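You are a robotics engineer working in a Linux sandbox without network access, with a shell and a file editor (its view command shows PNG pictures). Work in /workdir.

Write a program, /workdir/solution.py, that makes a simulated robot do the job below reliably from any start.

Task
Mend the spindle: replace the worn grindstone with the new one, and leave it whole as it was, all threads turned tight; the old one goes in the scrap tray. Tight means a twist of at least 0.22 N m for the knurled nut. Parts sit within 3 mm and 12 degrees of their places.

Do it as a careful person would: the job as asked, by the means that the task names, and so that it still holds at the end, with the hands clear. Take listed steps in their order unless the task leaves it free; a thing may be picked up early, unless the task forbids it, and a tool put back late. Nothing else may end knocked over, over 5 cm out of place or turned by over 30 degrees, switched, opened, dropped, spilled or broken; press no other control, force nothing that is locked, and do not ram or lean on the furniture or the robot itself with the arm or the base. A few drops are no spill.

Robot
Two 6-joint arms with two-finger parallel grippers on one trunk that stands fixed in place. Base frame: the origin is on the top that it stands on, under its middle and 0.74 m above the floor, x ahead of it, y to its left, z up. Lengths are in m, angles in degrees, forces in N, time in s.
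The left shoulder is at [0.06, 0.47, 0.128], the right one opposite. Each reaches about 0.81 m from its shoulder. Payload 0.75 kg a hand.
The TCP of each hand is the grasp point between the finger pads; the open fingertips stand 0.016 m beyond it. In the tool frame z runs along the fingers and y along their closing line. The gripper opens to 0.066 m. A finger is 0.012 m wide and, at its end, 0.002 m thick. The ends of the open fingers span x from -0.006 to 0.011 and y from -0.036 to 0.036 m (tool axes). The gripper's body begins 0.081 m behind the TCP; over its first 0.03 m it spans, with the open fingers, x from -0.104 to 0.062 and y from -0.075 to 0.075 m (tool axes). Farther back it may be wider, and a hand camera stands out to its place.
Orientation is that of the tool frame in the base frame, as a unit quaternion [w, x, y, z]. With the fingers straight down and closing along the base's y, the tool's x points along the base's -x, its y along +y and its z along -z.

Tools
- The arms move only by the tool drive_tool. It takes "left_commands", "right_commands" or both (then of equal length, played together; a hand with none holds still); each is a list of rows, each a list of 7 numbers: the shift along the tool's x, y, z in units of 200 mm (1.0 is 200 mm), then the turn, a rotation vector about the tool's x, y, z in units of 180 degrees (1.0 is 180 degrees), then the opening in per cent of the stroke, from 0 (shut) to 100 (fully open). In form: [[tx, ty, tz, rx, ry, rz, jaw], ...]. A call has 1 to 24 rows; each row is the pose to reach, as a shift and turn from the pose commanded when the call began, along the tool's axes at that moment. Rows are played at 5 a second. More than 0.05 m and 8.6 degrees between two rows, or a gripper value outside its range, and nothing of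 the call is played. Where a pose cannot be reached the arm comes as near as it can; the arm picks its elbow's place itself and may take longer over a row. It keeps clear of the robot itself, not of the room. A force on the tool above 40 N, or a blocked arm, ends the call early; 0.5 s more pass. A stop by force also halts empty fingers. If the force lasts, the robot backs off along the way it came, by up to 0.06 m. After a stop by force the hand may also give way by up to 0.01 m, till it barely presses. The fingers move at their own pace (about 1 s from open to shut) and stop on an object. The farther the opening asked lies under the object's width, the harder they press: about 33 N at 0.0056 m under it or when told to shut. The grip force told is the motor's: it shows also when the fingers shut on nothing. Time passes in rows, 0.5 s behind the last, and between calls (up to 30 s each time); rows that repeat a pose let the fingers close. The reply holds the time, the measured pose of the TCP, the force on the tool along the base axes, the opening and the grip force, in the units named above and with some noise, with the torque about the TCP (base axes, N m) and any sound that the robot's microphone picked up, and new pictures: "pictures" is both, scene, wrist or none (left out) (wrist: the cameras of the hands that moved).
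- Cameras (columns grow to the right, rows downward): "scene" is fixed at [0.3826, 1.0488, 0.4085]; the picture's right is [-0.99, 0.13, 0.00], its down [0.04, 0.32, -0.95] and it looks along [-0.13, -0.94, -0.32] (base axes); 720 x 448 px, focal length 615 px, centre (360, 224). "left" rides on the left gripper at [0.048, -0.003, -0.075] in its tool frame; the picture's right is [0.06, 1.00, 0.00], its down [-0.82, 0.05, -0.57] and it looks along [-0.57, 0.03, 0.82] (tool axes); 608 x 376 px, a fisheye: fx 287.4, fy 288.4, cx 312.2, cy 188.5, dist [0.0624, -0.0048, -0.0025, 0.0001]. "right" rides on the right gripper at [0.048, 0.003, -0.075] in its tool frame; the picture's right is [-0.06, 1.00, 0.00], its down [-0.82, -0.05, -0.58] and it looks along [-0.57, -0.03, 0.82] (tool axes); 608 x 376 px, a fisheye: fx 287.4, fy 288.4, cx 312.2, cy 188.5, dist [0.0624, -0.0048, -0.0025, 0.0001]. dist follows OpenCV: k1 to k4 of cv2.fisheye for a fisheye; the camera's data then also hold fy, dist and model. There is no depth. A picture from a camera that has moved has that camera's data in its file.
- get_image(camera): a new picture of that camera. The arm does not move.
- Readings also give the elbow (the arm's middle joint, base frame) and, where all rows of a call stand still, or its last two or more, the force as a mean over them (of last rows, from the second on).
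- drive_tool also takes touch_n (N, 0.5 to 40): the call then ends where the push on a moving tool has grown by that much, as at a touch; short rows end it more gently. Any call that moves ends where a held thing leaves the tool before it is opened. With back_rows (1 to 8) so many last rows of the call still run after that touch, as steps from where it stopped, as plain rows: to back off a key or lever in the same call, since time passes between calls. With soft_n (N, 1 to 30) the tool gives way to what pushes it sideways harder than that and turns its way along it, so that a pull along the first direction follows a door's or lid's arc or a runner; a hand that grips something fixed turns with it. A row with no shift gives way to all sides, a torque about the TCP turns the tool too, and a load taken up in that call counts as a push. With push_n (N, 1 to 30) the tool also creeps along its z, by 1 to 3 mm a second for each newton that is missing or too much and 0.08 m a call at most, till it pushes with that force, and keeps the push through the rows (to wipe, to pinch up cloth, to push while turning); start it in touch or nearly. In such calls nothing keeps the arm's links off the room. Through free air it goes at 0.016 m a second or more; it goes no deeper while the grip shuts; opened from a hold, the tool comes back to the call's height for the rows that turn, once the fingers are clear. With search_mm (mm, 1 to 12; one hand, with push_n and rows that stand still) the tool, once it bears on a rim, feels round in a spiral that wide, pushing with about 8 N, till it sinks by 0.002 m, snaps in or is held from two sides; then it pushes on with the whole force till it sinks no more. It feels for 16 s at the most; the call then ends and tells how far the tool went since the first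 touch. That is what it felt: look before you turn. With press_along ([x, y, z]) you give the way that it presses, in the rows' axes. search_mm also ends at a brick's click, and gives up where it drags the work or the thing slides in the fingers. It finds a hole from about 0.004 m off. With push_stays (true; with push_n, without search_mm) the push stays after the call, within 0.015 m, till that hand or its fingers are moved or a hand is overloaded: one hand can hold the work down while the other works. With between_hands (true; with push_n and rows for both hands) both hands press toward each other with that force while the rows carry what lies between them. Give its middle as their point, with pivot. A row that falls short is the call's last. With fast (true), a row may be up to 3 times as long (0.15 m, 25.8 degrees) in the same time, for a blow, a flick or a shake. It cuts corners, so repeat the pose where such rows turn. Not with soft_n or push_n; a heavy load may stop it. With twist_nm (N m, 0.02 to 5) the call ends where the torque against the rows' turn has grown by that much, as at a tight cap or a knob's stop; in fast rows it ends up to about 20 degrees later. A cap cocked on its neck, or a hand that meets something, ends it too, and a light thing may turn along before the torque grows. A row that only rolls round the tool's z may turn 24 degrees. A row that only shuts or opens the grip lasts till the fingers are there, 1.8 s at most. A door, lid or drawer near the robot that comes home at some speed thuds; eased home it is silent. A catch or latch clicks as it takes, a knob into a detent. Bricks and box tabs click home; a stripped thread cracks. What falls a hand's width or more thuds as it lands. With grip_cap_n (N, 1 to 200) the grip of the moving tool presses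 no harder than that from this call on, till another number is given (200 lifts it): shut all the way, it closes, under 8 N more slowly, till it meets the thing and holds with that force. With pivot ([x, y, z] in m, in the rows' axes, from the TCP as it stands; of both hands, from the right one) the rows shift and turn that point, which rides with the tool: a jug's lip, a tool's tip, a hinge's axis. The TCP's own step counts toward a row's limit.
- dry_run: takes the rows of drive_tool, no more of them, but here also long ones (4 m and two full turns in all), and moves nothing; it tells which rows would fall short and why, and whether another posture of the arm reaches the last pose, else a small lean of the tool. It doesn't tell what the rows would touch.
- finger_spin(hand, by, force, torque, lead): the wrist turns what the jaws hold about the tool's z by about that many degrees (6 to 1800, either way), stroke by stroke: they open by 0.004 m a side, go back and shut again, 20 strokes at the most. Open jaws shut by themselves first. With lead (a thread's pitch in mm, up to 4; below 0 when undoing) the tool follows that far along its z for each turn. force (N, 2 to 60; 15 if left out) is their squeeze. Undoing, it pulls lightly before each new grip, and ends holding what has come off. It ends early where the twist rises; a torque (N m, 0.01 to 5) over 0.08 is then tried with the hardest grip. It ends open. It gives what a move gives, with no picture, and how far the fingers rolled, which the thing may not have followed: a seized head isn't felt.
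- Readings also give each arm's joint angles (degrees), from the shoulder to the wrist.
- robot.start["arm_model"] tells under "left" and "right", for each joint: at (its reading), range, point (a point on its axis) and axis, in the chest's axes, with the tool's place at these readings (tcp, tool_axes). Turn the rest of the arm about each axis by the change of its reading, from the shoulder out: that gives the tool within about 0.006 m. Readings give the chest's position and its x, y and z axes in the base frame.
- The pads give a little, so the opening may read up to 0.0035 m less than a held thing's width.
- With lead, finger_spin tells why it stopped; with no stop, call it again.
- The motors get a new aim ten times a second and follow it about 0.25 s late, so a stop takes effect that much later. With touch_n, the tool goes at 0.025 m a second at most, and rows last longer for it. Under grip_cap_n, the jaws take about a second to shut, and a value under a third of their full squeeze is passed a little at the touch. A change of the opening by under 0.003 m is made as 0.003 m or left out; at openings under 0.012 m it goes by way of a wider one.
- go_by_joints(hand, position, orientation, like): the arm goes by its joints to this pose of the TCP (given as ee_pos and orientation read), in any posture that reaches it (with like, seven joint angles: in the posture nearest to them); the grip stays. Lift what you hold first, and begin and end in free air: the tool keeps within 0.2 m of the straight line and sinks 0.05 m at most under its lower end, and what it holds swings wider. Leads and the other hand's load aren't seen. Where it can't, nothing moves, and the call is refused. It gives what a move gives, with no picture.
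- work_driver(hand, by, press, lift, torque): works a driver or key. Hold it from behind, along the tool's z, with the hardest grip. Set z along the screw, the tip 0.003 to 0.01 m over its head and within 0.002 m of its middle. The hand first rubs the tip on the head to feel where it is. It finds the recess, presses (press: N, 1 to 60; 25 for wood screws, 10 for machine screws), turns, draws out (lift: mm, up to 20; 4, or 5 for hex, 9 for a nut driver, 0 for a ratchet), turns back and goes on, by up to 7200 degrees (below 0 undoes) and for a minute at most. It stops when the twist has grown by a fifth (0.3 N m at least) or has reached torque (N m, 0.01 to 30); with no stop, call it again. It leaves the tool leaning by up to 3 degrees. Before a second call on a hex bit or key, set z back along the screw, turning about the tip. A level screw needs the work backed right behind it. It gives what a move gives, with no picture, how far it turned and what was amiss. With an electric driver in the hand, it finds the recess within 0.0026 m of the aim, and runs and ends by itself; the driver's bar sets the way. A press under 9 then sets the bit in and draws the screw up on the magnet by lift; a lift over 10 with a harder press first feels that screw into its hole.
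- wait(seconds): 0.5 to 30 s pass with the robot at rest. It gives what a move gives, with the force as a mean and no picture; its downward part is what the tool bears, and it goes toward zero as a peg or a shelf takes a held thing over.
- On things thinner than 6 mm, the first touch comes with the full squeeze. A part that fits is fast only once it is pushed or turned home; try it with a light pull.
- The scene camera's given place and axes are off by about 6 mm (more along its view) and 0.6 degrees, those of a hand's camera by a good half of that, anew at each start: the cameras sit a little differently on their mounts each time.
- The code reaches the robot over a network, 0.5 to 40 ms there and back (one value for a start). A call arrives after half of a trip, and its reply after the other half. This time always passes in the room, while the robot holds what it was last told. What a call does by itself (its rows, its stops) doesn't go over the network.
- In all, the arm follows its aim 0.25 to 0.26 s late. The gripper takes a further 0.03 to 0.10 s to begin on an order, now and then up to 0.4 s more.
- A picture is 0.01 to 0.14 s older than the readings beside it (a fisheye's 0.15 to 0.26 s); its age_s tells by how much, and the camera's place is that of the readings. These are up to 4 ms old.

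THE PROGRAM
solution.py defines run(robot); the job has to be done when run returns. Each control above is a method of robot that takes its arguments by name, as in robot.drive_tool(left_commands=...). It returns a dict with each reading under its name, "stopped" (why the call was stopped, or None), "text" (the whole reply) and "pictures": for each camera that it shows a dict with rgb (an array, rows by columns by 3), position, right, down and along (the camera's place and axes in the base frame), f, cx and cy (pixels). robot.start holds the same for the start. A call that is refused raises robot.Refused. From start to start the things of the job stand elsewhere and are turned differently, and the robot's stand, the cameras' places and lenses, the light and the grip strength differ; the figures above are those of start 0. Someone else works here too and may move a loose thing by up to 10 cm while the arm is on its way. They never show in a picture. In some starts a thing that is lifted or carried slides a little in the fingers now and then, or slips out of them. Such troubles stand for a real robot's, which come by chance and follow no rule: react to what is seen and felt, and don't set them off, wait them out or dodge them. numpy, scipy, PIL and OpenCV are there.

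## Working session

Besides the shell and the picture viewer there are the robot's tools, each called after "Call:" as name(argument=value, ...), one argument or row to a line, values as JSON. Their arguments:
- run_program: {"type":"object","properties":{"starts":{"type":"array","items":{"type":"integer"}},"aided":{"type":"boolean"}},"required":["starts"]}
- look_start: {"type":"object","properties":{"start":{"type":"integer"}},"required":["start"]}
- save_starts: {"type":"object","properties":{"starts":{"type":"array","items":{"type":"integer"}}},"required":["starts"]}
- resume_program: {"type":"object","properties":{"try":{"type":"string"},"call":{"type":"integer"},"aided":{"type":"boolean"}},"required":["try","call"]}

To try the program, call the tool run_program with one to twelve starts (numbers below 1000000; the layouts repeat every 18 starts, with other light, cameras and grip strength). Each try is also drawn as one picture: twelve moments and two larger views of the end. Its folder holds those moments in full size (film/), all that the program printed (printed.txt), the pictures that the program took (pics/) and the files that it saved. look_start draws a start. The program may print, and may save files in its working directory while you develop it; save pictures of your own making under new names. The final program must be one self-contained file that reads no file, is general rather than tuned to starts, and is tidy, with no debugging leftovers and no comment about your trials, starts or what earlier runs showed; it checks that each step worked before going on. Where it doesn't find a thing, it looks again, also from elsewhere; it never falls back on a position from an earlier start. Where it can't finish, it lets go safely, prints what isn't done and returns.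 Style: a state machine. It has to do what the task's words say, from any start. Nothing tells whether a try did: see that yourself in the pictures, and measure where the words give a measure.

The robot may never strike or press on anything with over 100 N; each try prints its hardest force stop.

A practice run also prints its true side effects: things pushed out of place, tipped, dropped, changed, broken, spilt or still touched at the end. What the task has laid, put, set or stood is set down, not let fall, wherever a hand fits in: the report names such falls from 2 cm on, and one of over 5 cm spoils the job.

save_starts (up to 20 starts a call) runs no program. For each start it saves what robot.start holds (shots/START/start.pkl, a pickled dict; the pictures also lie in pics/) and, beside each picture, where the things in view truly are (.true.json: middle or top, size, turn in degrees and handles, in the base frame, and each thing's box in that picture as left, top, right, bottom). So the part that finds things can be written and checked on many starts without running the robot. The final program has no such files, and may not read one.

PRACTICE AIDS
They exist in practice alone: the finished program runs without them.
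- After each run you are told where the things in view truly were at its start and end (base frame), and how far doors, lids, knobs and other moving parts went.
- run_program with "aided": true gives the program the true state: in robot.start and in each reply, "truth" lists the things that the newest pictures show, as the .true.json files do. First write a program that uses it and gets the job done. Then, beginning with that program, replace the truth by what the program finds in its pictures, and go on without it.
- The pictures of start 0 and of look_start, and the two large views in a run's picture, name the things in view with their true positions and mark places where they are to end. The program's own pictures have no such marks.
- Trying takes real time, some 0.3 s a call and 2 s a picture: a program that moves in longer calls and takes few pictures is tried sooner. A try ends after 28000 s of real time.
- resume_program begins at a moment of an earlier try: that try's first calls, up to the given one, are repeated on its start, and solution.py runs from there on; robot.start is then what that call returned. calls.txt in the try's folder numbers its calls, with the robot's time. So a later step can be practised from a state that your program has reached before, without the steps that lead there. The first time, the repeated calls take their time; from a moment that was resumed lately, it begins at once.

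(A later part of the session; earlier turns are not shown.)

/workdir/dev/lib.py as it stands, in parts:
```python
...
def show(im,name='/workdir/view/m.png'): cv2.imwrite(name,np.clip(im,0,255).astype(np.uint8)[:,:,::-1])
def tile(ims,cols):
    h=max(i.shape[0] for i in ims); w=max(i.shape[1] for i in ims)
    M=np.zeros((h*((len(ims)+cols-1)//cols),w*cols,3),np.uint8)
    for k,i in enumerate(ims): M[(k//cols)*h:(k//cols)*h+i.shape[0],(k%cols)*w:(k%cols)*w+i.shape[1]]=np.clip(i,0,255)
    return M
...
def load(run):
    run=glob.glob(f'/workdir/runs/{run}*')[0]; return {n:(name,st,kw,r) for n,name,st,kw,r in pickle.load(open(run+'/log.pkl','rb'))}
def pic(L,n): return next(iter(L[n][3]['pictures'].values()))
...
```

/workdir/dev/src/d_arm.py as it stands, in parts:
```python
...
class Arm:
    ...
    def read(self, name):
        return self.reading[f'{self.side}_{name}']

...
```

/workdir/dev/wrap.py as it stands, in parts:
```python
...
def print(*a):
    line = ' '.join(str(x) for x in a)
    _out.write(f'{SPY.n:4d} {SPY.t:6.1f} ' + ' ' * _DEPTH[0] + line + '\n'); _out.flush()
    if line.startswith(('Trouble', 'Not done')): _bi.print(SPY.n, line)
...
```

```bash
cd /workdir; grep -v fit_part runs/031_start31/out.txt | awk '$1>=200 && $1<=235 || $1>=338 && $1<=356 || $1>=425' | cut -c1-210
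```

```text
 201  314.2   comes_up right 12 = False F [-7.8, -10.8, -11.6, -16.5, 9.8]
 205  321.3    track . nut = True (174.0,-37.9,112.4) err(-3.0,-2.9,2.4) tilt 0 yaw 3.0
 210  330.0   turn_nut -100 70 = False foot (174.0,-37.9,113.2) T -0.02 F [-1.0, -4.2, -0.6] w 0.0324 err(-1.0,2.1,0.2) tilt 1 yaw 173.0
 213  332.3   comes_up right 12 = True F [-2.3, -0.6, -2.2, -3.0, -3.3]
 214  333.4  take nut table
 214  333.4  = right 
 214  333.4  park right spindle
 214  333.4   choose_spot right spindle = (300.0,-80.0,0.0)@-30 
 215  337.5    ** stopped: stopped in row 14 (right hand): the held thing left the tool; the commanded pose is now the measured one heard: None
 215  337.5 Trouble while trying to unscrew the nut: the right arm did not get there: stopped in row 14 (right hand): the held thing left the tool; the commanded pose is now the measured one
 215  337.5 recover 
 217  340.2 nut_off 
 217  340.2  seek nut
 217  340.2   look_at None (300.4,-79.7,0.0)
 218  341.8    travel . right (321.1,-91.7,182.8) y-30/l20 = None miss (0.9,-0.8,-1.0)
 219  341.8   = . 
 219  341.8   spot . nut (300.4,-79.7,0.0) 0.2 = False (300.4,-79.7,0.0) err(186.4,-418.7,7.0) tilt 90 yaw -42.0
 219  341.8   spot . nut (172.9,-34.5,12.0) 0.0788 = False (300.4,-79.7,0.0) err(186.4,-418.7,7.0) tilt 90 yaw -42.0
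 219  341.8   look_at None (450.4,-79.7,0.0)
 220  344.1    travel . right (462.4,-100.5,182.8) y-60/l20 = None miss (1.2,-1.0,-0.6)
 221  344.1   = . 
 221  344.1   spot . nut (450.4,-79.7,0.0) 0.2 = False (300.4,-79.7,0.0) err(186.4,-418.7,7.0) tilt 90 yaw -42.0
 221  344.1   spot . nut (172.9,-34.5,12.0) 0.0788 = False (300.4,-79.7,0.0) err(186.4,-418.7,7.0) tilt 90 yaw -42.0
 221  344.1   look_at None (346.7,63.0,0.0)
 222  346.5    travel . right (354.9,40.4,182.8) y-70/l20 = None miss (-2.9,1.6,1.8)
 223  346.5   = . 
 223  346.5   spot . nut (346.7,63.0,0.0) 0.2 = False (300.4,-79.7,0.0) err(186.4,-418.7,7.0) tilt 90 yaw -42.0
 223  346.5   spot . nut (172.9,-34.5,12.0) 0.0788 = False (300.4,-79.7,0.0) err(186.4,-418.7,7.0) tilt 90 yaw -42.0
 223  346.5   look_at None (179.0,8.5,0.0)
 224  348.9    travel . right (187.2,-14.1,182.8) y-70/l20 = None miss (0.8,3.2,-4.8)
 225  348.9   = . 
 225  348.9   spot . nut (179.0,8.5,0.0) 0.2 = False (300.4,-79.7,0.0) err(186.4,-418.7,7.0) tilt 90 yaw -42.0
 225  348.9   spot . nut (172.9,-34.5,12.0) 0.0788 = False (300.4,-79.7,0.0) err(186.4,-418.7,7.0) tilt 90 yaw -42.0
 225  348.9   look_at None (179.0,-167.9,0.0)
 226  351.4    travel . right (187.2,-190.4,182.8) y-70/l20 = None miss (-1.4,-2.5,2.9)
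 227  351.4   = . 
 227  351.4   spot . nut (179.0,-167.9,0.0) 0.2 = False (300.4,-79.7,0.0) err(186.4,-418.7,7.0) tilt 90 yaw -42.0
 227  351.4   spot . nut (172.9,-34.5,12.0) 0.0788 = False (300.4,-79.7,0.0) err(186.4,-418.7,7.0) tilt 90 yaw -42.0
 227  351.4   look_at None (346.7,-222.3,0.0)
 228  353.8    travel . right (354.9,-244.9,182.8) y-70/l20 = None miss (-1.5,-1.9,-0.1)
 229  353.8   = . 
 229  353.8   spot . nut (346.7,-222.3,0.0) 0.2 = False (300.4,-79.7,0.0) err(186.4,-418.7,7.0) tilt 90 yaw -42.0
 229  353.8   spot . nut (172.9,-34.5,12.0) 0.0788 = False (300.4,-79.7,0.0) err(186.4,-418.7,7.0) tilt 90 yaw -42.0
 229  353.8   look_at None (600.4,-79.7,0.0)
 230  356.7    travel . right (581.4,-131.7,175.9) y-110/l30 = None miss (-1.1,2.8,-2.4)
 231  356.7   = . 
 231  356.7   spot . nut (600.4,-79.7,0.0) 0.2 = False (300.4,-79.7,0.0) err(186.4,-418.7,7.0) tilt 90 yaw -42.0
 231  356.7   spot . nut (172.9,-34.5,12.0) 0.0788 = False (300.4,-79.7,0.0) err(186.4,-418.7,7.0) tilt 90 yaw -42.0
 231  356.7   look_at None (530.2,113.1,0.0)
 232  360.9    travel . right (300.0,-420.0,325.0) y-0/l-0 = None miss (-0.8,-3.4,-2.0)
 233  364.2    travel . left (530.2,137.1,182.8) y90/l20 = None miss (-3.7,-5.3,-0.7)
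 234  364.2   = . 
 234  364.2   spot . nut (530.2,113.1,0.0) 0.2 = False (300.4,-79.7,0.0) err(186.4,-418.7,7.0) tilt 90 yaw -42.0
 234  364.2   spot . nut (172.9,-34.5,12.0) 0.0788 = False (300.4,-79.7,0.0) err(186.4,-418.7,7.0) tilt 90 yaw -42.0
 234  364.2   look_at None (352.5,215.8,0.0)
 235  366.9    travel . left (352.5,239.7,182.8) y90/l20 = None miss (4.0,-2.5,0.0)
 341  475.8     lower left (197.2,143.2,25.6) y10/l10 5 = False miss (-0.9,0.7,-1.9) F [-1.2, 0.8, 1.3]
 343  476.9     check_hold left new stone = . hold (-0.7,0.3,20.6) w 0.0565 tip 0.6 err(-5.2,1.7,3.4) tilt 0 yaw 20.0
 343  476.9    = True w 0.0565 hold (-0.7,0.3,20.6)
 344  478.5   = left 
 344  478.5   fit_on left
 344  478.5    find_shaft left (176.0,-34.6,81.4) y10/l10
 345  480.3      ** stopped: stopped in row 4 (left hand): the held thing left the tool; the commanded pose is now the measured one heard: None
 345  480.3 Trouble while trying to fit the new stone: the left arm did not get there: stopped in row 4 (left hand): the held thing left the tool; the commanded pose is now the measured one
 345  480.3 recover 
 347  483.0 new_in 
 347  483.0  seek new stone
 347  483.0   look_at None (192.2,58.0,0.0)
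 348  484.4    travel . left (215.8,62.2,182.8) y10/l20 = None miss (-0.8,0.4,3.4)
 349  484.4   = . 
 349  484.4   spot . new stone (192.2,58.0,0.0) 0.2 = True (202.3,102.6,1.5) err(-4.7,2.6,1.5) tilt 0 yaw 27.0
 349  484.4  bring new stone spindle
 349  484.4   take new stone spindle
 349  484.4    choose_grip new stone spindle = (left, 40, 10) 
 349  484.4    take_hold left new stone 40 10
 350  486.8     travel . left (205.1,105.0,88.7) y40/l10 = None miss (1.4,2.7,-7.5)
 351  486.8     spot . new stone (202.3,102.6,1.5) 0.12 = True (202.1,102.1,2.9) err(-4.9,2.1,2.9) tilt 0 yaw 27.0
 354  489.9     settle left (205.0,104.5,50.1) y40/l10 = None miss (0.5,0.2,0.5) 0.1deg
 355  489.9     spot . new stone (202.1,102.1,2.9) 0.03 = True (202.0,102.2,2.0) err(-5.0,2.2,2.0) tilt 0 yaw 27.0
 431  559.7     lower right (177.1,-36.1,98.3) y-10/l5 5 = True miss (-0.1,0.3,11.9) F [1.6, 2.6, 9.9]
 431  559.7    = True 
 431  559.7   = True 
 431  559.7  = right 
 433  562.2  let_go right spindle = None 
 434  562.2  track . flange = True (174.8,-35.1,89.7) err(-2.2,-0.1,3.7) tilt 0 yaw 134.0
 434  562.2 nut_on 
 434  562.2  bring nut spindle
 434  562.2   take nut spindle
 434  562.2 Trouble while trying to start the nut on its thread: no pose within reach is clear of the things around
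 434  562.2 recover 
 435  563.8 nut_on 
 435  563.8  bring nut spindle
 435  563.8   take nut spindle
 435  563.8 Trouble while trying to start the nut on its thread: no pose within reach is clear of the things around
 435  563.8 recover 
 435  563.8 nut_on 
 435  563.8  bring nut spindle
 435  563.8   take nut spindle
 435  563.8 Trouble while trying to start the nut on its thread: no pose within reach is clear of the things around
 435  563.8 recover 
 435  563.8 nut_on 
 435  563.8  bring nut spindle
 435  563.8   take nut spindle
 435  563.8 Trouble while trying to start the nut on its thread: no pose within reach is clear of the things around
 435  563.8 recover 
 435  563.8 nut_on 
 435  563.8  bring nut spindle
 435  563.8   take nut spindle
 435  563.8 Trouble while trying to start the nut on its thread: no pose within reach is clear of the things around
 435  563.8 recover 
 435  563.8 nut_on 
 435  563.8  bring nut spindle
 435  563.8   take nut spindle
 435  563.8 Trouble while trying to start the nut on its thread: no pose within reach is clear of the things around
 435  563.8 recover 
 435  563.8 Not done: start the nut on its thread; run the nut down; tighten the nut; fit the guard; check that all is in place
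 435  563.8 leave 
 435  563.8  recover 
 437  568.8  travel . right (300.0,-420.0,325.0) y-0/l-0 = None miss (-3.1,-4.5,-2.7)
```

```bash
cd /workdir; cat > dev/slips.py <<'EOF'
"""list slip-outs: where the hand was, and where the part came to lie"""
exec(open('/workdir/dev/lib.py').read())
np.set_printoptions(precision=0)
for pat in sys.argv[1:]:
    for d in sorted(glob.glob(f'/workdir/runs/{pat}*')):
        if not os.path.exists(d+'/log.pkl'): continue
        L=load(d.split('/')[-1])
        for n,(name,st,kw,r) in L.items():
            if 'left the tool' not in str(r.get('stopped')): continue
            side='left' if 'left_commands' in kw else 'right'; k=n-1
            while side+'_width' not in L[k][3]: k-=1
            p0=np.array(L[k][3][side+'_ee_pos']); p1=np.array(r[side+'_ee_pos'])
            held=min((t for t in L[k][3].get('truth',[]) if 'centre' in t and 'tray' not in t['name']),key=lambda t:np.linalg.norm(np.r_[t['centre'][:2],t['foot_top_z'][1]]-p0),default=None)
            seq=[]
            for m in range(n,n+12):
                for t in L.get(m,[0,0,0,{}])[3].get('truth',[]):
                    if held and t['name']==held['name'] and 'centre' in t:
                        e=(tuple(int(1000*x) for x in t['centre']),t['tilt'])
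                        if not seq or seq[-1]!=e: seq.append(e)
            print(d.split('/')[-1],n,held and held['name'],st[2:5],'rows',len(kw[side+'_commands']),r['stopped'][11:17],'from',p0*1e3,'to',p1*1e3,'heard',r.get('heard'),seq[:4])
EOF
python3 dev/slips.py 031; grep -v fit_part runs/031_start31/out.txt | awk '$1>=235 && $1<=256' | grep -v "= False\|= \. $" | cut -c1-210 | head -30;  grep -v fit_part runs/031_start40/out.txt | awk '$1>=190 && $1<=225' | cut -c1-210
```

```text
031_start23 46 wheel guard ['move', 'take', 'take_off'] rows 11 row 10 from [249. 167. 143.] to [247. 167. 246.] heard pop [((248, 177, 81), 0)]
031_start23 70 wheel guard ['move', 'take', 'take_off'] rows 11 row 7  from [248. 168. 144.] to [248. 169. 209.] heard None [((247, 177, 81), 0)]
031_start31 215 knurled nut ['travel', 'go', 'hover'] rows 17 row 14 from [171. -33. 162.] to [304. -78. 105.] heard None [((312, 164, 17), 88), ((147, 310, 17), 90), ((114, 339, 17), 90)]
031_start31 345 new grindstone ['travel', 'go', 'find_shaft'] rows 7 row 4  from [198. 140.  50.] to [196.  52. 142.] heard None [((207, 100, 13), 0)]
031_start40 193 knurled nut ['travel', 'go', 'hover'] rows 20 row 20 from [156. 110. 164.] to [305. 246.  52.] heard None [((297, 236, 8), 2), ((298, 238, 7), 0)]
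031_start40 211 clamp flange ['move', 'take', 'take_off'] rows 5 row 5  from [161. 105. 107.] to [161. 106. 151.] heard None [((150, 100, 93), 0)]
 235  366.9    travel . left (352.5,239.7,182.8) y90/l20 = None miss (4.0,-2.5,0.0)
 236  366.9   look_at None (150.4,180.1,0.0)
 237  369.5    travel . left (150.4,204.1,182.8) y90/l20 = None miss (1.3,0.1,0.9)
 238  369.5   look_at None (18.5,22.9,0.0)
 239  372.4    travel . left (90.9,64.8,275.0) y30/l30 = None miss (-1.2,2.7,-0.2)
 240  372.4   look_at None (18.5,-182.3,0.0)
 241  376.2    travel . left (300.0,420.0,325.0) y-0/l-0 = None miss (-1.6,1.2,0.4)
 242  379.6    travel . right (73.8,-182.3,175.9) y-0/l30 = None miss (-2.3,1.2,-2.4)
 243  379.6   look_at None (150.4,-339.5,0.0)
 244  382.0    travel . right (174.3,-339.5,182.8) y-0/l20 = None miss (-2.5,0.8,1.4)
 245  382.0   look_at None (352.5,-375.1,0.0)
 246  384.7    travel . right (376.4,-375.1,182.8) y-0/l20 = None miss (-0.9,-2.7,-1.0)
 247  384.7   spot . nut (352.5,-375.1,0.0) 0.2 = True (330.6,-235.5,1.0) err(216.6,-574.5,8.0) tilt 90 yaw -42.0
 247  384.7 flange_off 
 247  384.7  take flange table
 247  384.7   choose_grip flange table = (right, -30, 10) 
 247  384.7   take_hold right flange -30 10
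 248  388.5    travel . right (177.0,-36.8,162.2) y-30/l10 = None miss (-1.2,2.2,-0.5)
 249  388.5    track . flange = True (174.6,-36.4,88.1) err(-2.4,-1.4,2.1) tilt 0 yaw 135.0
 190  304.6   comes_up left 12 = True F [-3.3, -3.6, -0.3, -4.8, -4.9]
 191  305.7  take nut table
 191  305.7  = left 
 191  305.7  park left spindle
 191  305.7   choose_spot left spindle = (300.0,240.0,0.0)@-20 
 193  311.0    ** stopped: stopped in row 20 (left hand): the held thing left the tool; the commanded pose is now the measured one heard: None
 193  311.0 Trouble while trying to unscrew the nut: the left arm did not get there: stopped in row 20 (left hand): the held thing left the tool; the commanded pose is now the measured one
 193  311.0 recover 
 195  313.6 nut_off 
 195  313.6  seek nut
 195  313.6   look_at None (303.1,239.0,0.0)
 196  315.4    travel . left (325.7,230.8,182.8) y-20/l20 = None miss (-3.1,0.4,0.7)
 197  315.4   = . 
 197  315.4   spot . nut (303.1,239.0,0.0) 0.2 = True (303.1,234.4,-2.1) err(5.1,-3.6,-2.1) tilt 0 yaw 57.0
 197  315.4 flange_off 
 197  315.4  take flange table
 197  315.4   choose_grip flange table = (left, -10, 10) 
 197  315.4   take_hold left flange -10 10
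 198  317.9    travel . left (157.9,97.2,162.2) y-10/l10 = None miss (1.0,-1.1,-8.4)
 199  317.9    track . flange = True (154.3,98.4,87.1) err(4.3,-1.6,1.1) tilt 0 yaw 90.0
 202  320.5    settle left (158.9,97.6,123.3) y-10/l10 = None miss (0.1,-0.2,4.0) 0.5deg
 203  320.5    track . flange = True (153.5,98.1,87.1) err(3.5,-1.9,1.1) tilt 0 yaw 90.0
 208  324.4    lower left (158.2,97.2,110.3) y-10/l10 5 = False miss (0.4,-0.1,-1.0) F [1.9, -4.1, 1.2]
 210  325.5    check_hold left flange = . hold (0.8,-0.0,21.4) w 0.0257 tip 0.0 err(4.1,-0.9,2.4) tilt 0 yaw 91.0
 210  325.5   = True w 0.0257 hold (0.8,-0.0,21.4)
 211  327.7   ** stopped: stopped in row 5 (left hand): the held thing left the tool; the commanded pose is now the measured one heard: None
 211  327.7 Trouble while trying to take off the flange: the left arm did not get there: stopped in row 5 (left hand): the held thing left the tool; the commanded pose is now the measured one
 211  327.7 recover 
 213  330.3 flange_off 
 213  330.3  seek flange
 213  330.3   look_at left (153.3,98.0,100.0) 15
 214  332.0    travel . left (208.7,98.0,275.9) y-0/l30 = None miss (2.9,1.1,0.2)
 215  332.0   = . 
 215  332.0   track . flange = True (154.6,98.5,86.1) err(4.6,-1.5,0.1) tilt 0 yaw 90.0
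 215  332.0  take flange table
 215  332.0   choose_grip flange table = (left, -10, 10) 
 215  332.0   take_hold left flange -10 10
 216  333.9    travel . left (159.3,97.7,162.3) y-10/l10 = None miss (-6.0,-1.6,-4.0)
 217  333.9    track . flange = True (154.3,98.3,86.9) err(4.3,-1.7,0.9) tilt 0 yaw 90.0
```

```bash
cd /workdir; grep -v fit_part runs/031_start47/out.txt | awk '$1>=246 && $1<=312' | cut -c1-210; python3 - <<'EOF'
exec(open('/workdir/dev/lib.py').read())
L=load('031_start47')
for n in (250,251,252,253,286,287):
    name,st,kw,r=L[n]
    if name=='drive_tool': print(n,st[2:4],[k for k in kw],len(list(kw.values())[0]),r['right_ee_pos'],r['right_joint angles'],r['right_wrist_force'],[l for l in r['text'].split('\n') if 'reach' in l or 'row' in l])
print(pickle.load(open('/workdir/runs/031_start47/start.pkl','rb'))['arm_model']['right']['range'])
EOF
```

```text
 252  318.9 Trouble while trying to fit the new stone: the right arm did not get there: out of reach
 252  318.9 recover 
 252  318.9 new_in 
 252  318.9  bring new stone spindle
 252  318.9   take new stone spindle
 252  318.9    choose_grip new stone spindle = (right, -20, 40) 
 252  318.9    take_hold right new stone -20 40
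 254  321.0     travel . right (36.7,-119.2,85.1) y-20/l40 = None miss (-0.6,-6.1,-1.0)
 255  321.0     spot . new stone (31.1,-117.2,0.3) 0.12 = True (31.7,-117.1,0.8) err(2.7,-3.1,0.8) tilt 0 yaw -49.0
 258  323.8     settle right (37.4,-119.2,45.7) y-20/l40 = None miss (0.2,-0.1,1.1) 0.5deg
 259  323.8     spot . new stone (31.7,-117.1,0.8) 0.03 = True (32.0,-117.4,0.7) err(3.0,-3.4,0.7) tilt 0 yaw -49.0
 266  329.0     lower right (37.6,-119.4,21.6) y-20/l40 5 = False miss (0.2,-0.2,0.2) F [-0.9, -1.0, 1.4]
 268  330.1     check_hold right new stone = . hold (-7.0,0.1,18.3) w 0.0568 tip 1.4 err(2.4,-2.6,2.3) tilt 0 yaw -50.0
 268  330.1    = True w 0.0568 hold (-7.0,0.1,18.3)
 269  331.6   = right 
 269  331.6   fit_on right
 269  331.6    find_shaft right (176.7,102.8,79.6) y-71/l39
 271  335.9     travel . right (134.1,33.2,156.1) y-71/l39 = None miss (-1.8,0.4,4.2)
 272  335.9     check_hold right new stone = . hold (-7.1,-0.5,18.0) w 0.0568 tip 0.9 err(2.2,-3.1,4.0) tilt 1 yaw -100.0
 272  335.9    = (180.1,103.4,113.4) off (5.5,-5.0,1.9)
 273  337.7    travel . right (182.9,97.9,154.7) y-71/l40 = None miss (2.1,-1.5,-1.4)
 274  337.7    check_hold right new stone = . hold (-7.0,-1.0,17.5) w 0.0568 tip 1.1 err(3.0,-2.6,5.4) tilt 1 yaw -100.0
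 274  337.7    slide_on right (183.1,98.1,80.7) y-70/l40
 277  340.3     settle right (183.1,98.1,136.2) y-70/l40 = None miss (0.1,0.6,0.5) 0.2deg
 283  344.6     lower right (183.1,98.1,68.7) y-70/l40 5 = True miss (-0.1,0.9,50.8) F [2.6, 2.7, 3.9]
 285  346.0     lower right (183.1,98.1,68.7) y-70/l40 7 = True miss (-0.5,0.1,49.4) F [0.5, 0.0, -0.6]
 286  365.7     feel_for_hole right = False (183.7,97.8,83.5) y-68/l41
 286  365.7    = False 
 287  367.5    ** stopped: stopped in row 7 (right hand): the force on the tool passed its limit at 40 N (the readings are from after the stop); the commanded pose is now the measured one heard: None
 287  367.5 Trouble while trying to fit the new stone: the right arm did not get there: stopped in row 7 (right hand): the force on the tool passed its limit at 40 N (the readings are from after the stop); the 
 287  367.5 recover 
 288  368.4 new_in 
 288  368.4  bring new stone spindle
 288  368.4   take new stone spindle
 288  368.4   = right 
 288  368.4   fit_on right
 288  368.4    find_shaft right (177.6,103.0,78.9) y-70/l40
 290  371.6     travel . right (134.2,31.8,153.9) y-70/l40 = None miss (-0.6,0.7,-3.8)
 291  371.6     check_hold right new stone = . hold (-5.7,-0.9,19.2) w 0.0564 tip 1.7 err(3.0,-3.4,3.7) tilt 2 yaw -104.0
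 291  371.6    = (180.3,102.9,113.4) off (5.7,-5.4,1.9)
 292  373.6    travel . right (183.8,96.4,154.9) y-71/l38 = None miss (1.6,-0.9,13.2)
 293  373.6    check_hold right new stone = . hold (-5.5,-1.4,18.6) w 0.0564 tip 0.9 err(2.7,-3.0,5.3) tilt 1 yaw -105.0
 293  373.6    slide_on right (184.1,96.7,80.8) y-70/l38
 296  376.5     settle right (184.1,96.7,136.3) y-70/l38 = None miss (-0.5,-0.3,1.2) 0.1deg
 312  388.0     lower right (184.1,96.7,68.8) y-70/l38 5 = True miss (0.0,0.5,15.4) F [0.0, -5.2, 5.5]
 312  388.0    = True 
 312  388.0   = True 
 312  388.0  = right 
250 ['steer', 'settle'] ['right_commands'] 1 [0.0338, -0.124, 0.0444] [76.7, 6.0, 0.0, 127.8, 45.1, 48.2, 70.7] [0.7, -0.8, 1.5] ["right hand out of reach, approached as far as the arm can: row 1 (row 1: the arm would meet the robot's body; short by 0.006 m and 0.0 degrees)"]
251 ['steer', 'settle'] ['right_commands'] 1 [0.0338, -0.1241, 0.0443] [76.7, 6.0, 0.0, 127.8, 45.1, 48.2, 70.7] [0.3, -0.8, 2.5] ["right hand out of reach, approached as far as the arm can: row 1 (row 1: the arm would meet the robot's body; short by 0.008 m and 1.0 degrees)"]
252 ['steer', 'settle'] ['right_commands'] 1 [0.0337, -0.1241, 0.0442] [76.7, 6.0, 0.0, 127.8, 45.1, 48.2, 70.7] [0.1, -1.0, 2.0] ["right hand out of reach, approached as far as the arm can: row 1 (row 1: the arm would meet the robot's body; short by 0.006 m and 0.0 degrees)"]
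253 ['travel', 'go'] ['right_commands'] 2 [0.0337, -0.1242, 0.0441] [76.7, 6.1, 0.0, 127.8, 45.1, 48.2, 70.7] [-0.1, -0.2, 1.1] ["right hand out of reach, approached as far as the arm can: row 1 (row 1: the arm would meet the robot's body; short by 0.01 m and 0.0 degrees)"]Traceback (most recent call last):
  File "<stdin>", line 5, in <module>
TypeError: object of type 'int' has no len()
```

```bash
cd /workdir; grep -v fit_part runs/031_start47/out.txt | awk '$1>=236 && $1<=252' | cut -c1-210; python3 - <<'EOF'
exec(open('/workdir/dev/lib.py').read())
L=load('031_start47')
for n in list(range(238,253))+[285,286,287]:
    name,st,kw,r=L[n]
    if name=='drive_tool':
        rows=np.array(kw.get('right_commands',[[0]*7]))
        print(n,st[2:4],len(rows),np.round(rows[-1,:3]*200,1),r['right_ee_pos'],r['right_joint angles'],r['right_wrist_force'],r.get('right_mean force'),[l[50:150] for l in r['text'].split('\n') if 'reach' in l or 'touch' in l], [(t['centre'],t['tilt']) for t in r['truth'] if t['name']=='new grindstone'] if n>280 else '')
print(pickle.load(open('/workdir/runs/031_start47/start.pkl','rb'))['arm_model']['right']['range'])
EOF
```

```text
 237  303.0    travel . left (400.6,309.9,191.1) y-20/l20 = None miss (-1.0,-1.0,3.1)
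 238  303.0   = . 
 238  303.0   spot . worn stone (378.0,318.1,8.3) 0.12 = True (378.0,317.1,7.6) err(-3.0,1.1,3.6) tilt 0 yaw -125.0
 238  303.0 new_in 
 238  303.0  bring new stone spindle
 238  303.0   take new stone spindle
 238  303.0    choose_grip new stone spindle = (right, -30, 35) 
 238  303.0    take_hold right new stone -30 35
 239  305.6     travel . left (300.0,420.0,325.0) y-0/l-0 = None miss (2.3,-0.7,2.1)
 240  310.1     travel . right (53.7,-133.0,85.5) y-30/l35 = None miss (3.5,1.8,1.5)
 241  310.1     spot . new stone (48.5,-130.0,0.0) 0.12 = True (31.1,-117.2,0.3) err(2.1,-3.2,0.3) tilt 0 yaw -49.0
 252  318.9 Trouble while trying to fit the new stone: the right arm did not get there: out of reach
 252  318.9 recover 
 252  318.9 new_in 
 252  318.9  bring new stone spindle
 252  318.9   take new stone spindle
 252  318.9    choose_grip new stone spindle = (right, -20, 40) 
 252  318.9    take_hold right new stone -20 40
239 ['travel', 'retire'] 1 [0 0 0] [0.3013, -0.4256, 0.3272] [12.9, -18.1, 0.0, 89.6, -3.3, 109.3, 11.7] [0.5, 0.7, -0.8] [-0.32, 0.11, -0.21] [] 
240 ['travel', 'go'] 20 [250.3 306.4 234.8] [0.055, -0.1332, 0.0798] [72.9, 0.7, 0.0, 125.5, 39.0, 55.6, 75.5] [0.7, 0.3, 2.7] [0.13, 0.48, 1.9] [] 
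242 ['steer', 'settle'] 4 [ 3.1 -0.  31.7] [0.039, -0.125, 0.0524] [75.9, 5.0, 0.0, 126.9, 43.2, 50.1, 72.6] [0.6, 0.8, 2.6] None [] 
243 ['steer', 'settle'] 1 [ 0.4 -0.7  9.7] [0.0338, -0.1236, 0.0453] [76.6, 6.0, 0.0, 127.7, 45.1, 48.3, 70.7] [0.5, 0.5, 2.5] None [] 
244 ['steer', 'settle'] 1 [-2.  -0.   6.1] [0.0338, -0.1236, 0.045] [76.7, 6.0, 0.0, 127.7, 45.1, 48.3, 70.7] [0.7, 0.4, 1.6] None ["arm can: row 1 (row 1: the arm would meet the robot's body; short by 0.006 m and 0.0 degrees)"] 
245 ['steer', 'settle'] 2 [ 8.   4.5 -6.7] [0.0338, -0.1237, 0.0449] [76.7, 6.0, 0.0, 127.7, 45.1, 48.3, 70.7] [0.7, 1.1, 2.3] None ["arm can: row 1 (row 1: the arm would meet the robot's body; short by 0.006 m and 1.0 degrees)"] 
246 ['steer', 'settle'] 1 [-2.   0.6  5.9] [0.0337, -0.1238, 0.0448] [76.7, 6.0, 0.0, 127.7, 45.1, 48.3, 70.7] [-0.1, 0.0, 3.1] None ["arm can: row 1 (row 1: the arm would meet the robot's body; short by 0.007 m and 1.0 degrees)"] 
247 ['steer', 'settle'] 1 [-1.9  0.1  5.9] [0.0339, -0.1238, 0.0446] [76.7, 6.0, 0.0, 127.7, 45.1, 48.3, 70.7] [0.3, 0.5, 2.3] None ["arm can: row 1 (row 1: the arm would meet the robot's body; short by 0.006 m and 0.0 degrees)"] 
248 ['steer', 'settle'] 1 [ 5.7 -0.1 -5. ] [0.0339, -0.1239, 0.0445] [76.7, 6.0, 0.0, 127.8, 45.1, 48.2, 70.7] [0.7, -0.1, 2.0] None ["arm can: row 1 (row 1: the arm would meet the robot's body; short by 0.008 m and 1.0 degrees)"] 
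249 ['steer', 'settle'] 1 [-1.8  0.7  5.7] [0.0338, -0.1239, 0.0444] [76.7, 6.0, 0.0, 127.8, 45.1, 48.2, 70.7] [0.8, 0.0, 1.9] None ["arm can: row 1 (row 1: the arm would meet the robot's body; short by 0.006 m and 0.0 degrees)"] 
250 ['steer', 'settle'] 1 [-1.7  0.1  5.7] [0.0338, -0.124, 0.0444] [76.7, 6.0, 0.0, 127.8, 45.1, 48.2, 70.7] [0.7, -0.8, 1.5] None ["arm can: row 1 (row 1: the arm would meet the robot's body; short by 0.006 m and 0.0 degrees)"] 
251 ['steer', 'settle'] 1 [ 5.9  0.1 -5.1] [0.0338, -0.1241, 0.0443] [76.7, 6.0, 0.0, 127.8, 45.1, 48.2, 70.7] [0.3, -0.8, 2.5] None ["arm can: row 1 (row 1: the arm would meet the robot's body; short by 0.008 m and 1.0 degrees)"] 
252 ['steer', 'settle'] 1 [-1.8  0.8  5.7] [0.0337, -0.1241, 0.0442] [76.7, 6.0, 0.0, 127.8, 45.1, 48.2, 70.7] [0.1, -1.0, 2.0] None ["arm can: row 1 (row 1: the arm would meet the robot's body; short by 0.006 m and 0.0 degrees)"] 
285 ['slide_on', 'fit_on'] 1 [ 2.8  0.3 -2.7] [0.1743, 0.1004, 0.1066] [71.1, 29.1, 0.0, 79.6, 32.6, 45.4, 119.3] [0.5, 0.0, -0.6] None [] [([0.176, 0.106, 0.108], 2)]
286 ['slide_on', 'fit_on'] 2 [-0.  0.  0.] [0.174, 0.0994, 0.0716] [70.1, 32.2, 0.0, 81.9, 39.3, 43.1, 109.5] [-1.6, -4.3, 9.1] [0.83, 0.12, 6.28] [', -0.0004, -0.0012]'] [([0.177, 0.106, 0.074], 0)]
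287 ['move', 'fit_on'] 7 [ 40.7   5.7 -69.1] [0.1758, 0.0979, 0.0778] [70.4, 32.3, 0.0, 79.2, 34.2, 46.4, 115.0] [0.7, 2.1, 0.5] None [] [([0.177, 0.106, 0.079], 0)]
[[-175.0, 175.0], [-104.0, 70.0], [0.0, 0.0], [2.0, 178.0], [-175.0, 175.0], [-105.0, 126.0], [-175.0, 175.0]]
```

```bash
cd /workdir; python3 - <<'EOF'
import glob,re,collections
import numpy as np
Q=collections.defaultdict(list)
for f in glob.glob('/workdir/runs/031*/out.txt')+glob.glob('/workdir/runs/028*/out.txt'):
    L=open(f).read().split('\n')
    for i,l in enumerate(L):
        m=re.search(r' (spot|track) \. (worn stone|new stone|flange|nut|guard).*= True',l)
        if m:
            q=float(re.search(r', ([\d.e-]+)\) *$',L[i-1]).group(1)); Q[m.group(1),m.group(2)].append((q,f.split('/')[-2],l.split()[0]))
for k,v in sorted(Q.items()):
    v.sort(); print(k,len(v),'median',v[len(v)//2][0],v[:4])
EOF
grep "^ 247" runs/031_start31/out.txt | cut -c1-200
```

```text
('spot', 'flange') 25 median 0.8182 [(0.6724, '031_start40', '353'), (0.7302, '031_start33', '306'), (0.7526, '031_start40', '349'), (0.761, '028_start21', '391')]
('spot', 'guard') 46 median 0.9115 [(0.838, '028_start21', '644'), (0.8399, '031_start40', '572'), (0.8457, '028_start21', '640'), (0.8552, '031_start23', '520')]
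('spot', 'new stone') 59 median 0.9034 [(0.7971, '028_start29', '242'), (0.8381, '031_start31', '351'), (0.8508, '031_start19', '244'), (0.8628, '031_start31', '355')]
('spot', 'nut') 23 median 0.9818 [(0.4493, '031_start31', '247'), (0.9069, '031_start20', '341'), (0.9453, '031_start20', '345'), (0.9453, '031_start40', '391')]
('spot', 'worn stone') 14 median 0.7421 [(0.6541, '028_start21', '308'), (0.6894, '028_start35', '285'), (0.7011, '028_start21', '304'), (0.7067, '031_start47', '238')]
('track', 'flange') 38 median 0.7971 [(0.5202, '031_start33', '200'), (0.5698, '028_start27', '214'), (0.6459, '031_start23', '224'), (0.6462, '031_start40', '203')]
('track', 'guard') 40 median 0.9038 [(0.7936, '028_start35', '672'), (0.8173, '028_start35', '36'), (0.8429, '028_start35', '32'), (0.8593, '031_start23', '61')]
('track', 'new stone') 11 median 0.6252 [(0.5338, '031_start19', '286'), (0.5514, '031_start23', '354'), (0.5741, '031_start20', '289'), (0.6084, '031_start33', '303')]
('track', 'nut') 283 median 0.8855 [(0.7156, '028_start35', '554'), (0.7284, '031_start33', '426'), (0.7293, '028_start35', '480'), (0.7368, '028_start21', '185')]
('track', 'worn stone') 25 median 0.5508 [(0.3339, '031_start47', '204'), (0.3883, '031_start23', '257'), (0.4032, '028_start35', '245'), (0.4349, '031_start33', '226')]
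 247  384.7   = . 
 247  384.7    fit_part . nut (330.8,-236.4,0.0)@0 . = ((330.6,-235.5,1.0)@-0, 0.4493) 
 247  384.7   spot . nut (352.5,-375.1,0.0) 0.2 = True (330.6,-235.5,1.0) err(216.6,-574.5,8.0) tilt 90 yaw -42.0
 247  384.7 flange_off 
 247  384.7  take flange table
 247  384.7   choose_grip flange table = (right, -30, 10) 
 247  384.7   take_hold right flange -30 10
```

```bash
cd /workdir; python3 - <<'EOF'
exec(open('/workdir/dev/lib.py').read())
L=load('031_start31')
ims=[pic(L,n)['rgb'] for n in (219,235,237,247)]
show(tile(ims,2))
EOF
```

```text
Traceback (most recent call last):
  File "<stdin>", line 3, in <module>
  File "<string>", line 32, in pic
StopIteration
```

```bash
cd /workdir; python3 - <<'EOF'
exec(open('/workdir/dev/lib.py').read())
L=load('031_start31')
ns=[n for n in range(217,249) if L[n][0]=='get_image']; print(ns)
ims=[pic(L,n)['rgb'] for n in (ns[0],ns[8],ns[9],ns[-1])]
show(tile(ims,2))
EOF
```

```text
[219, 221, 223, 225, 227, 229, 231, 234, 236, 238, 240, 243, 245, 247]
```

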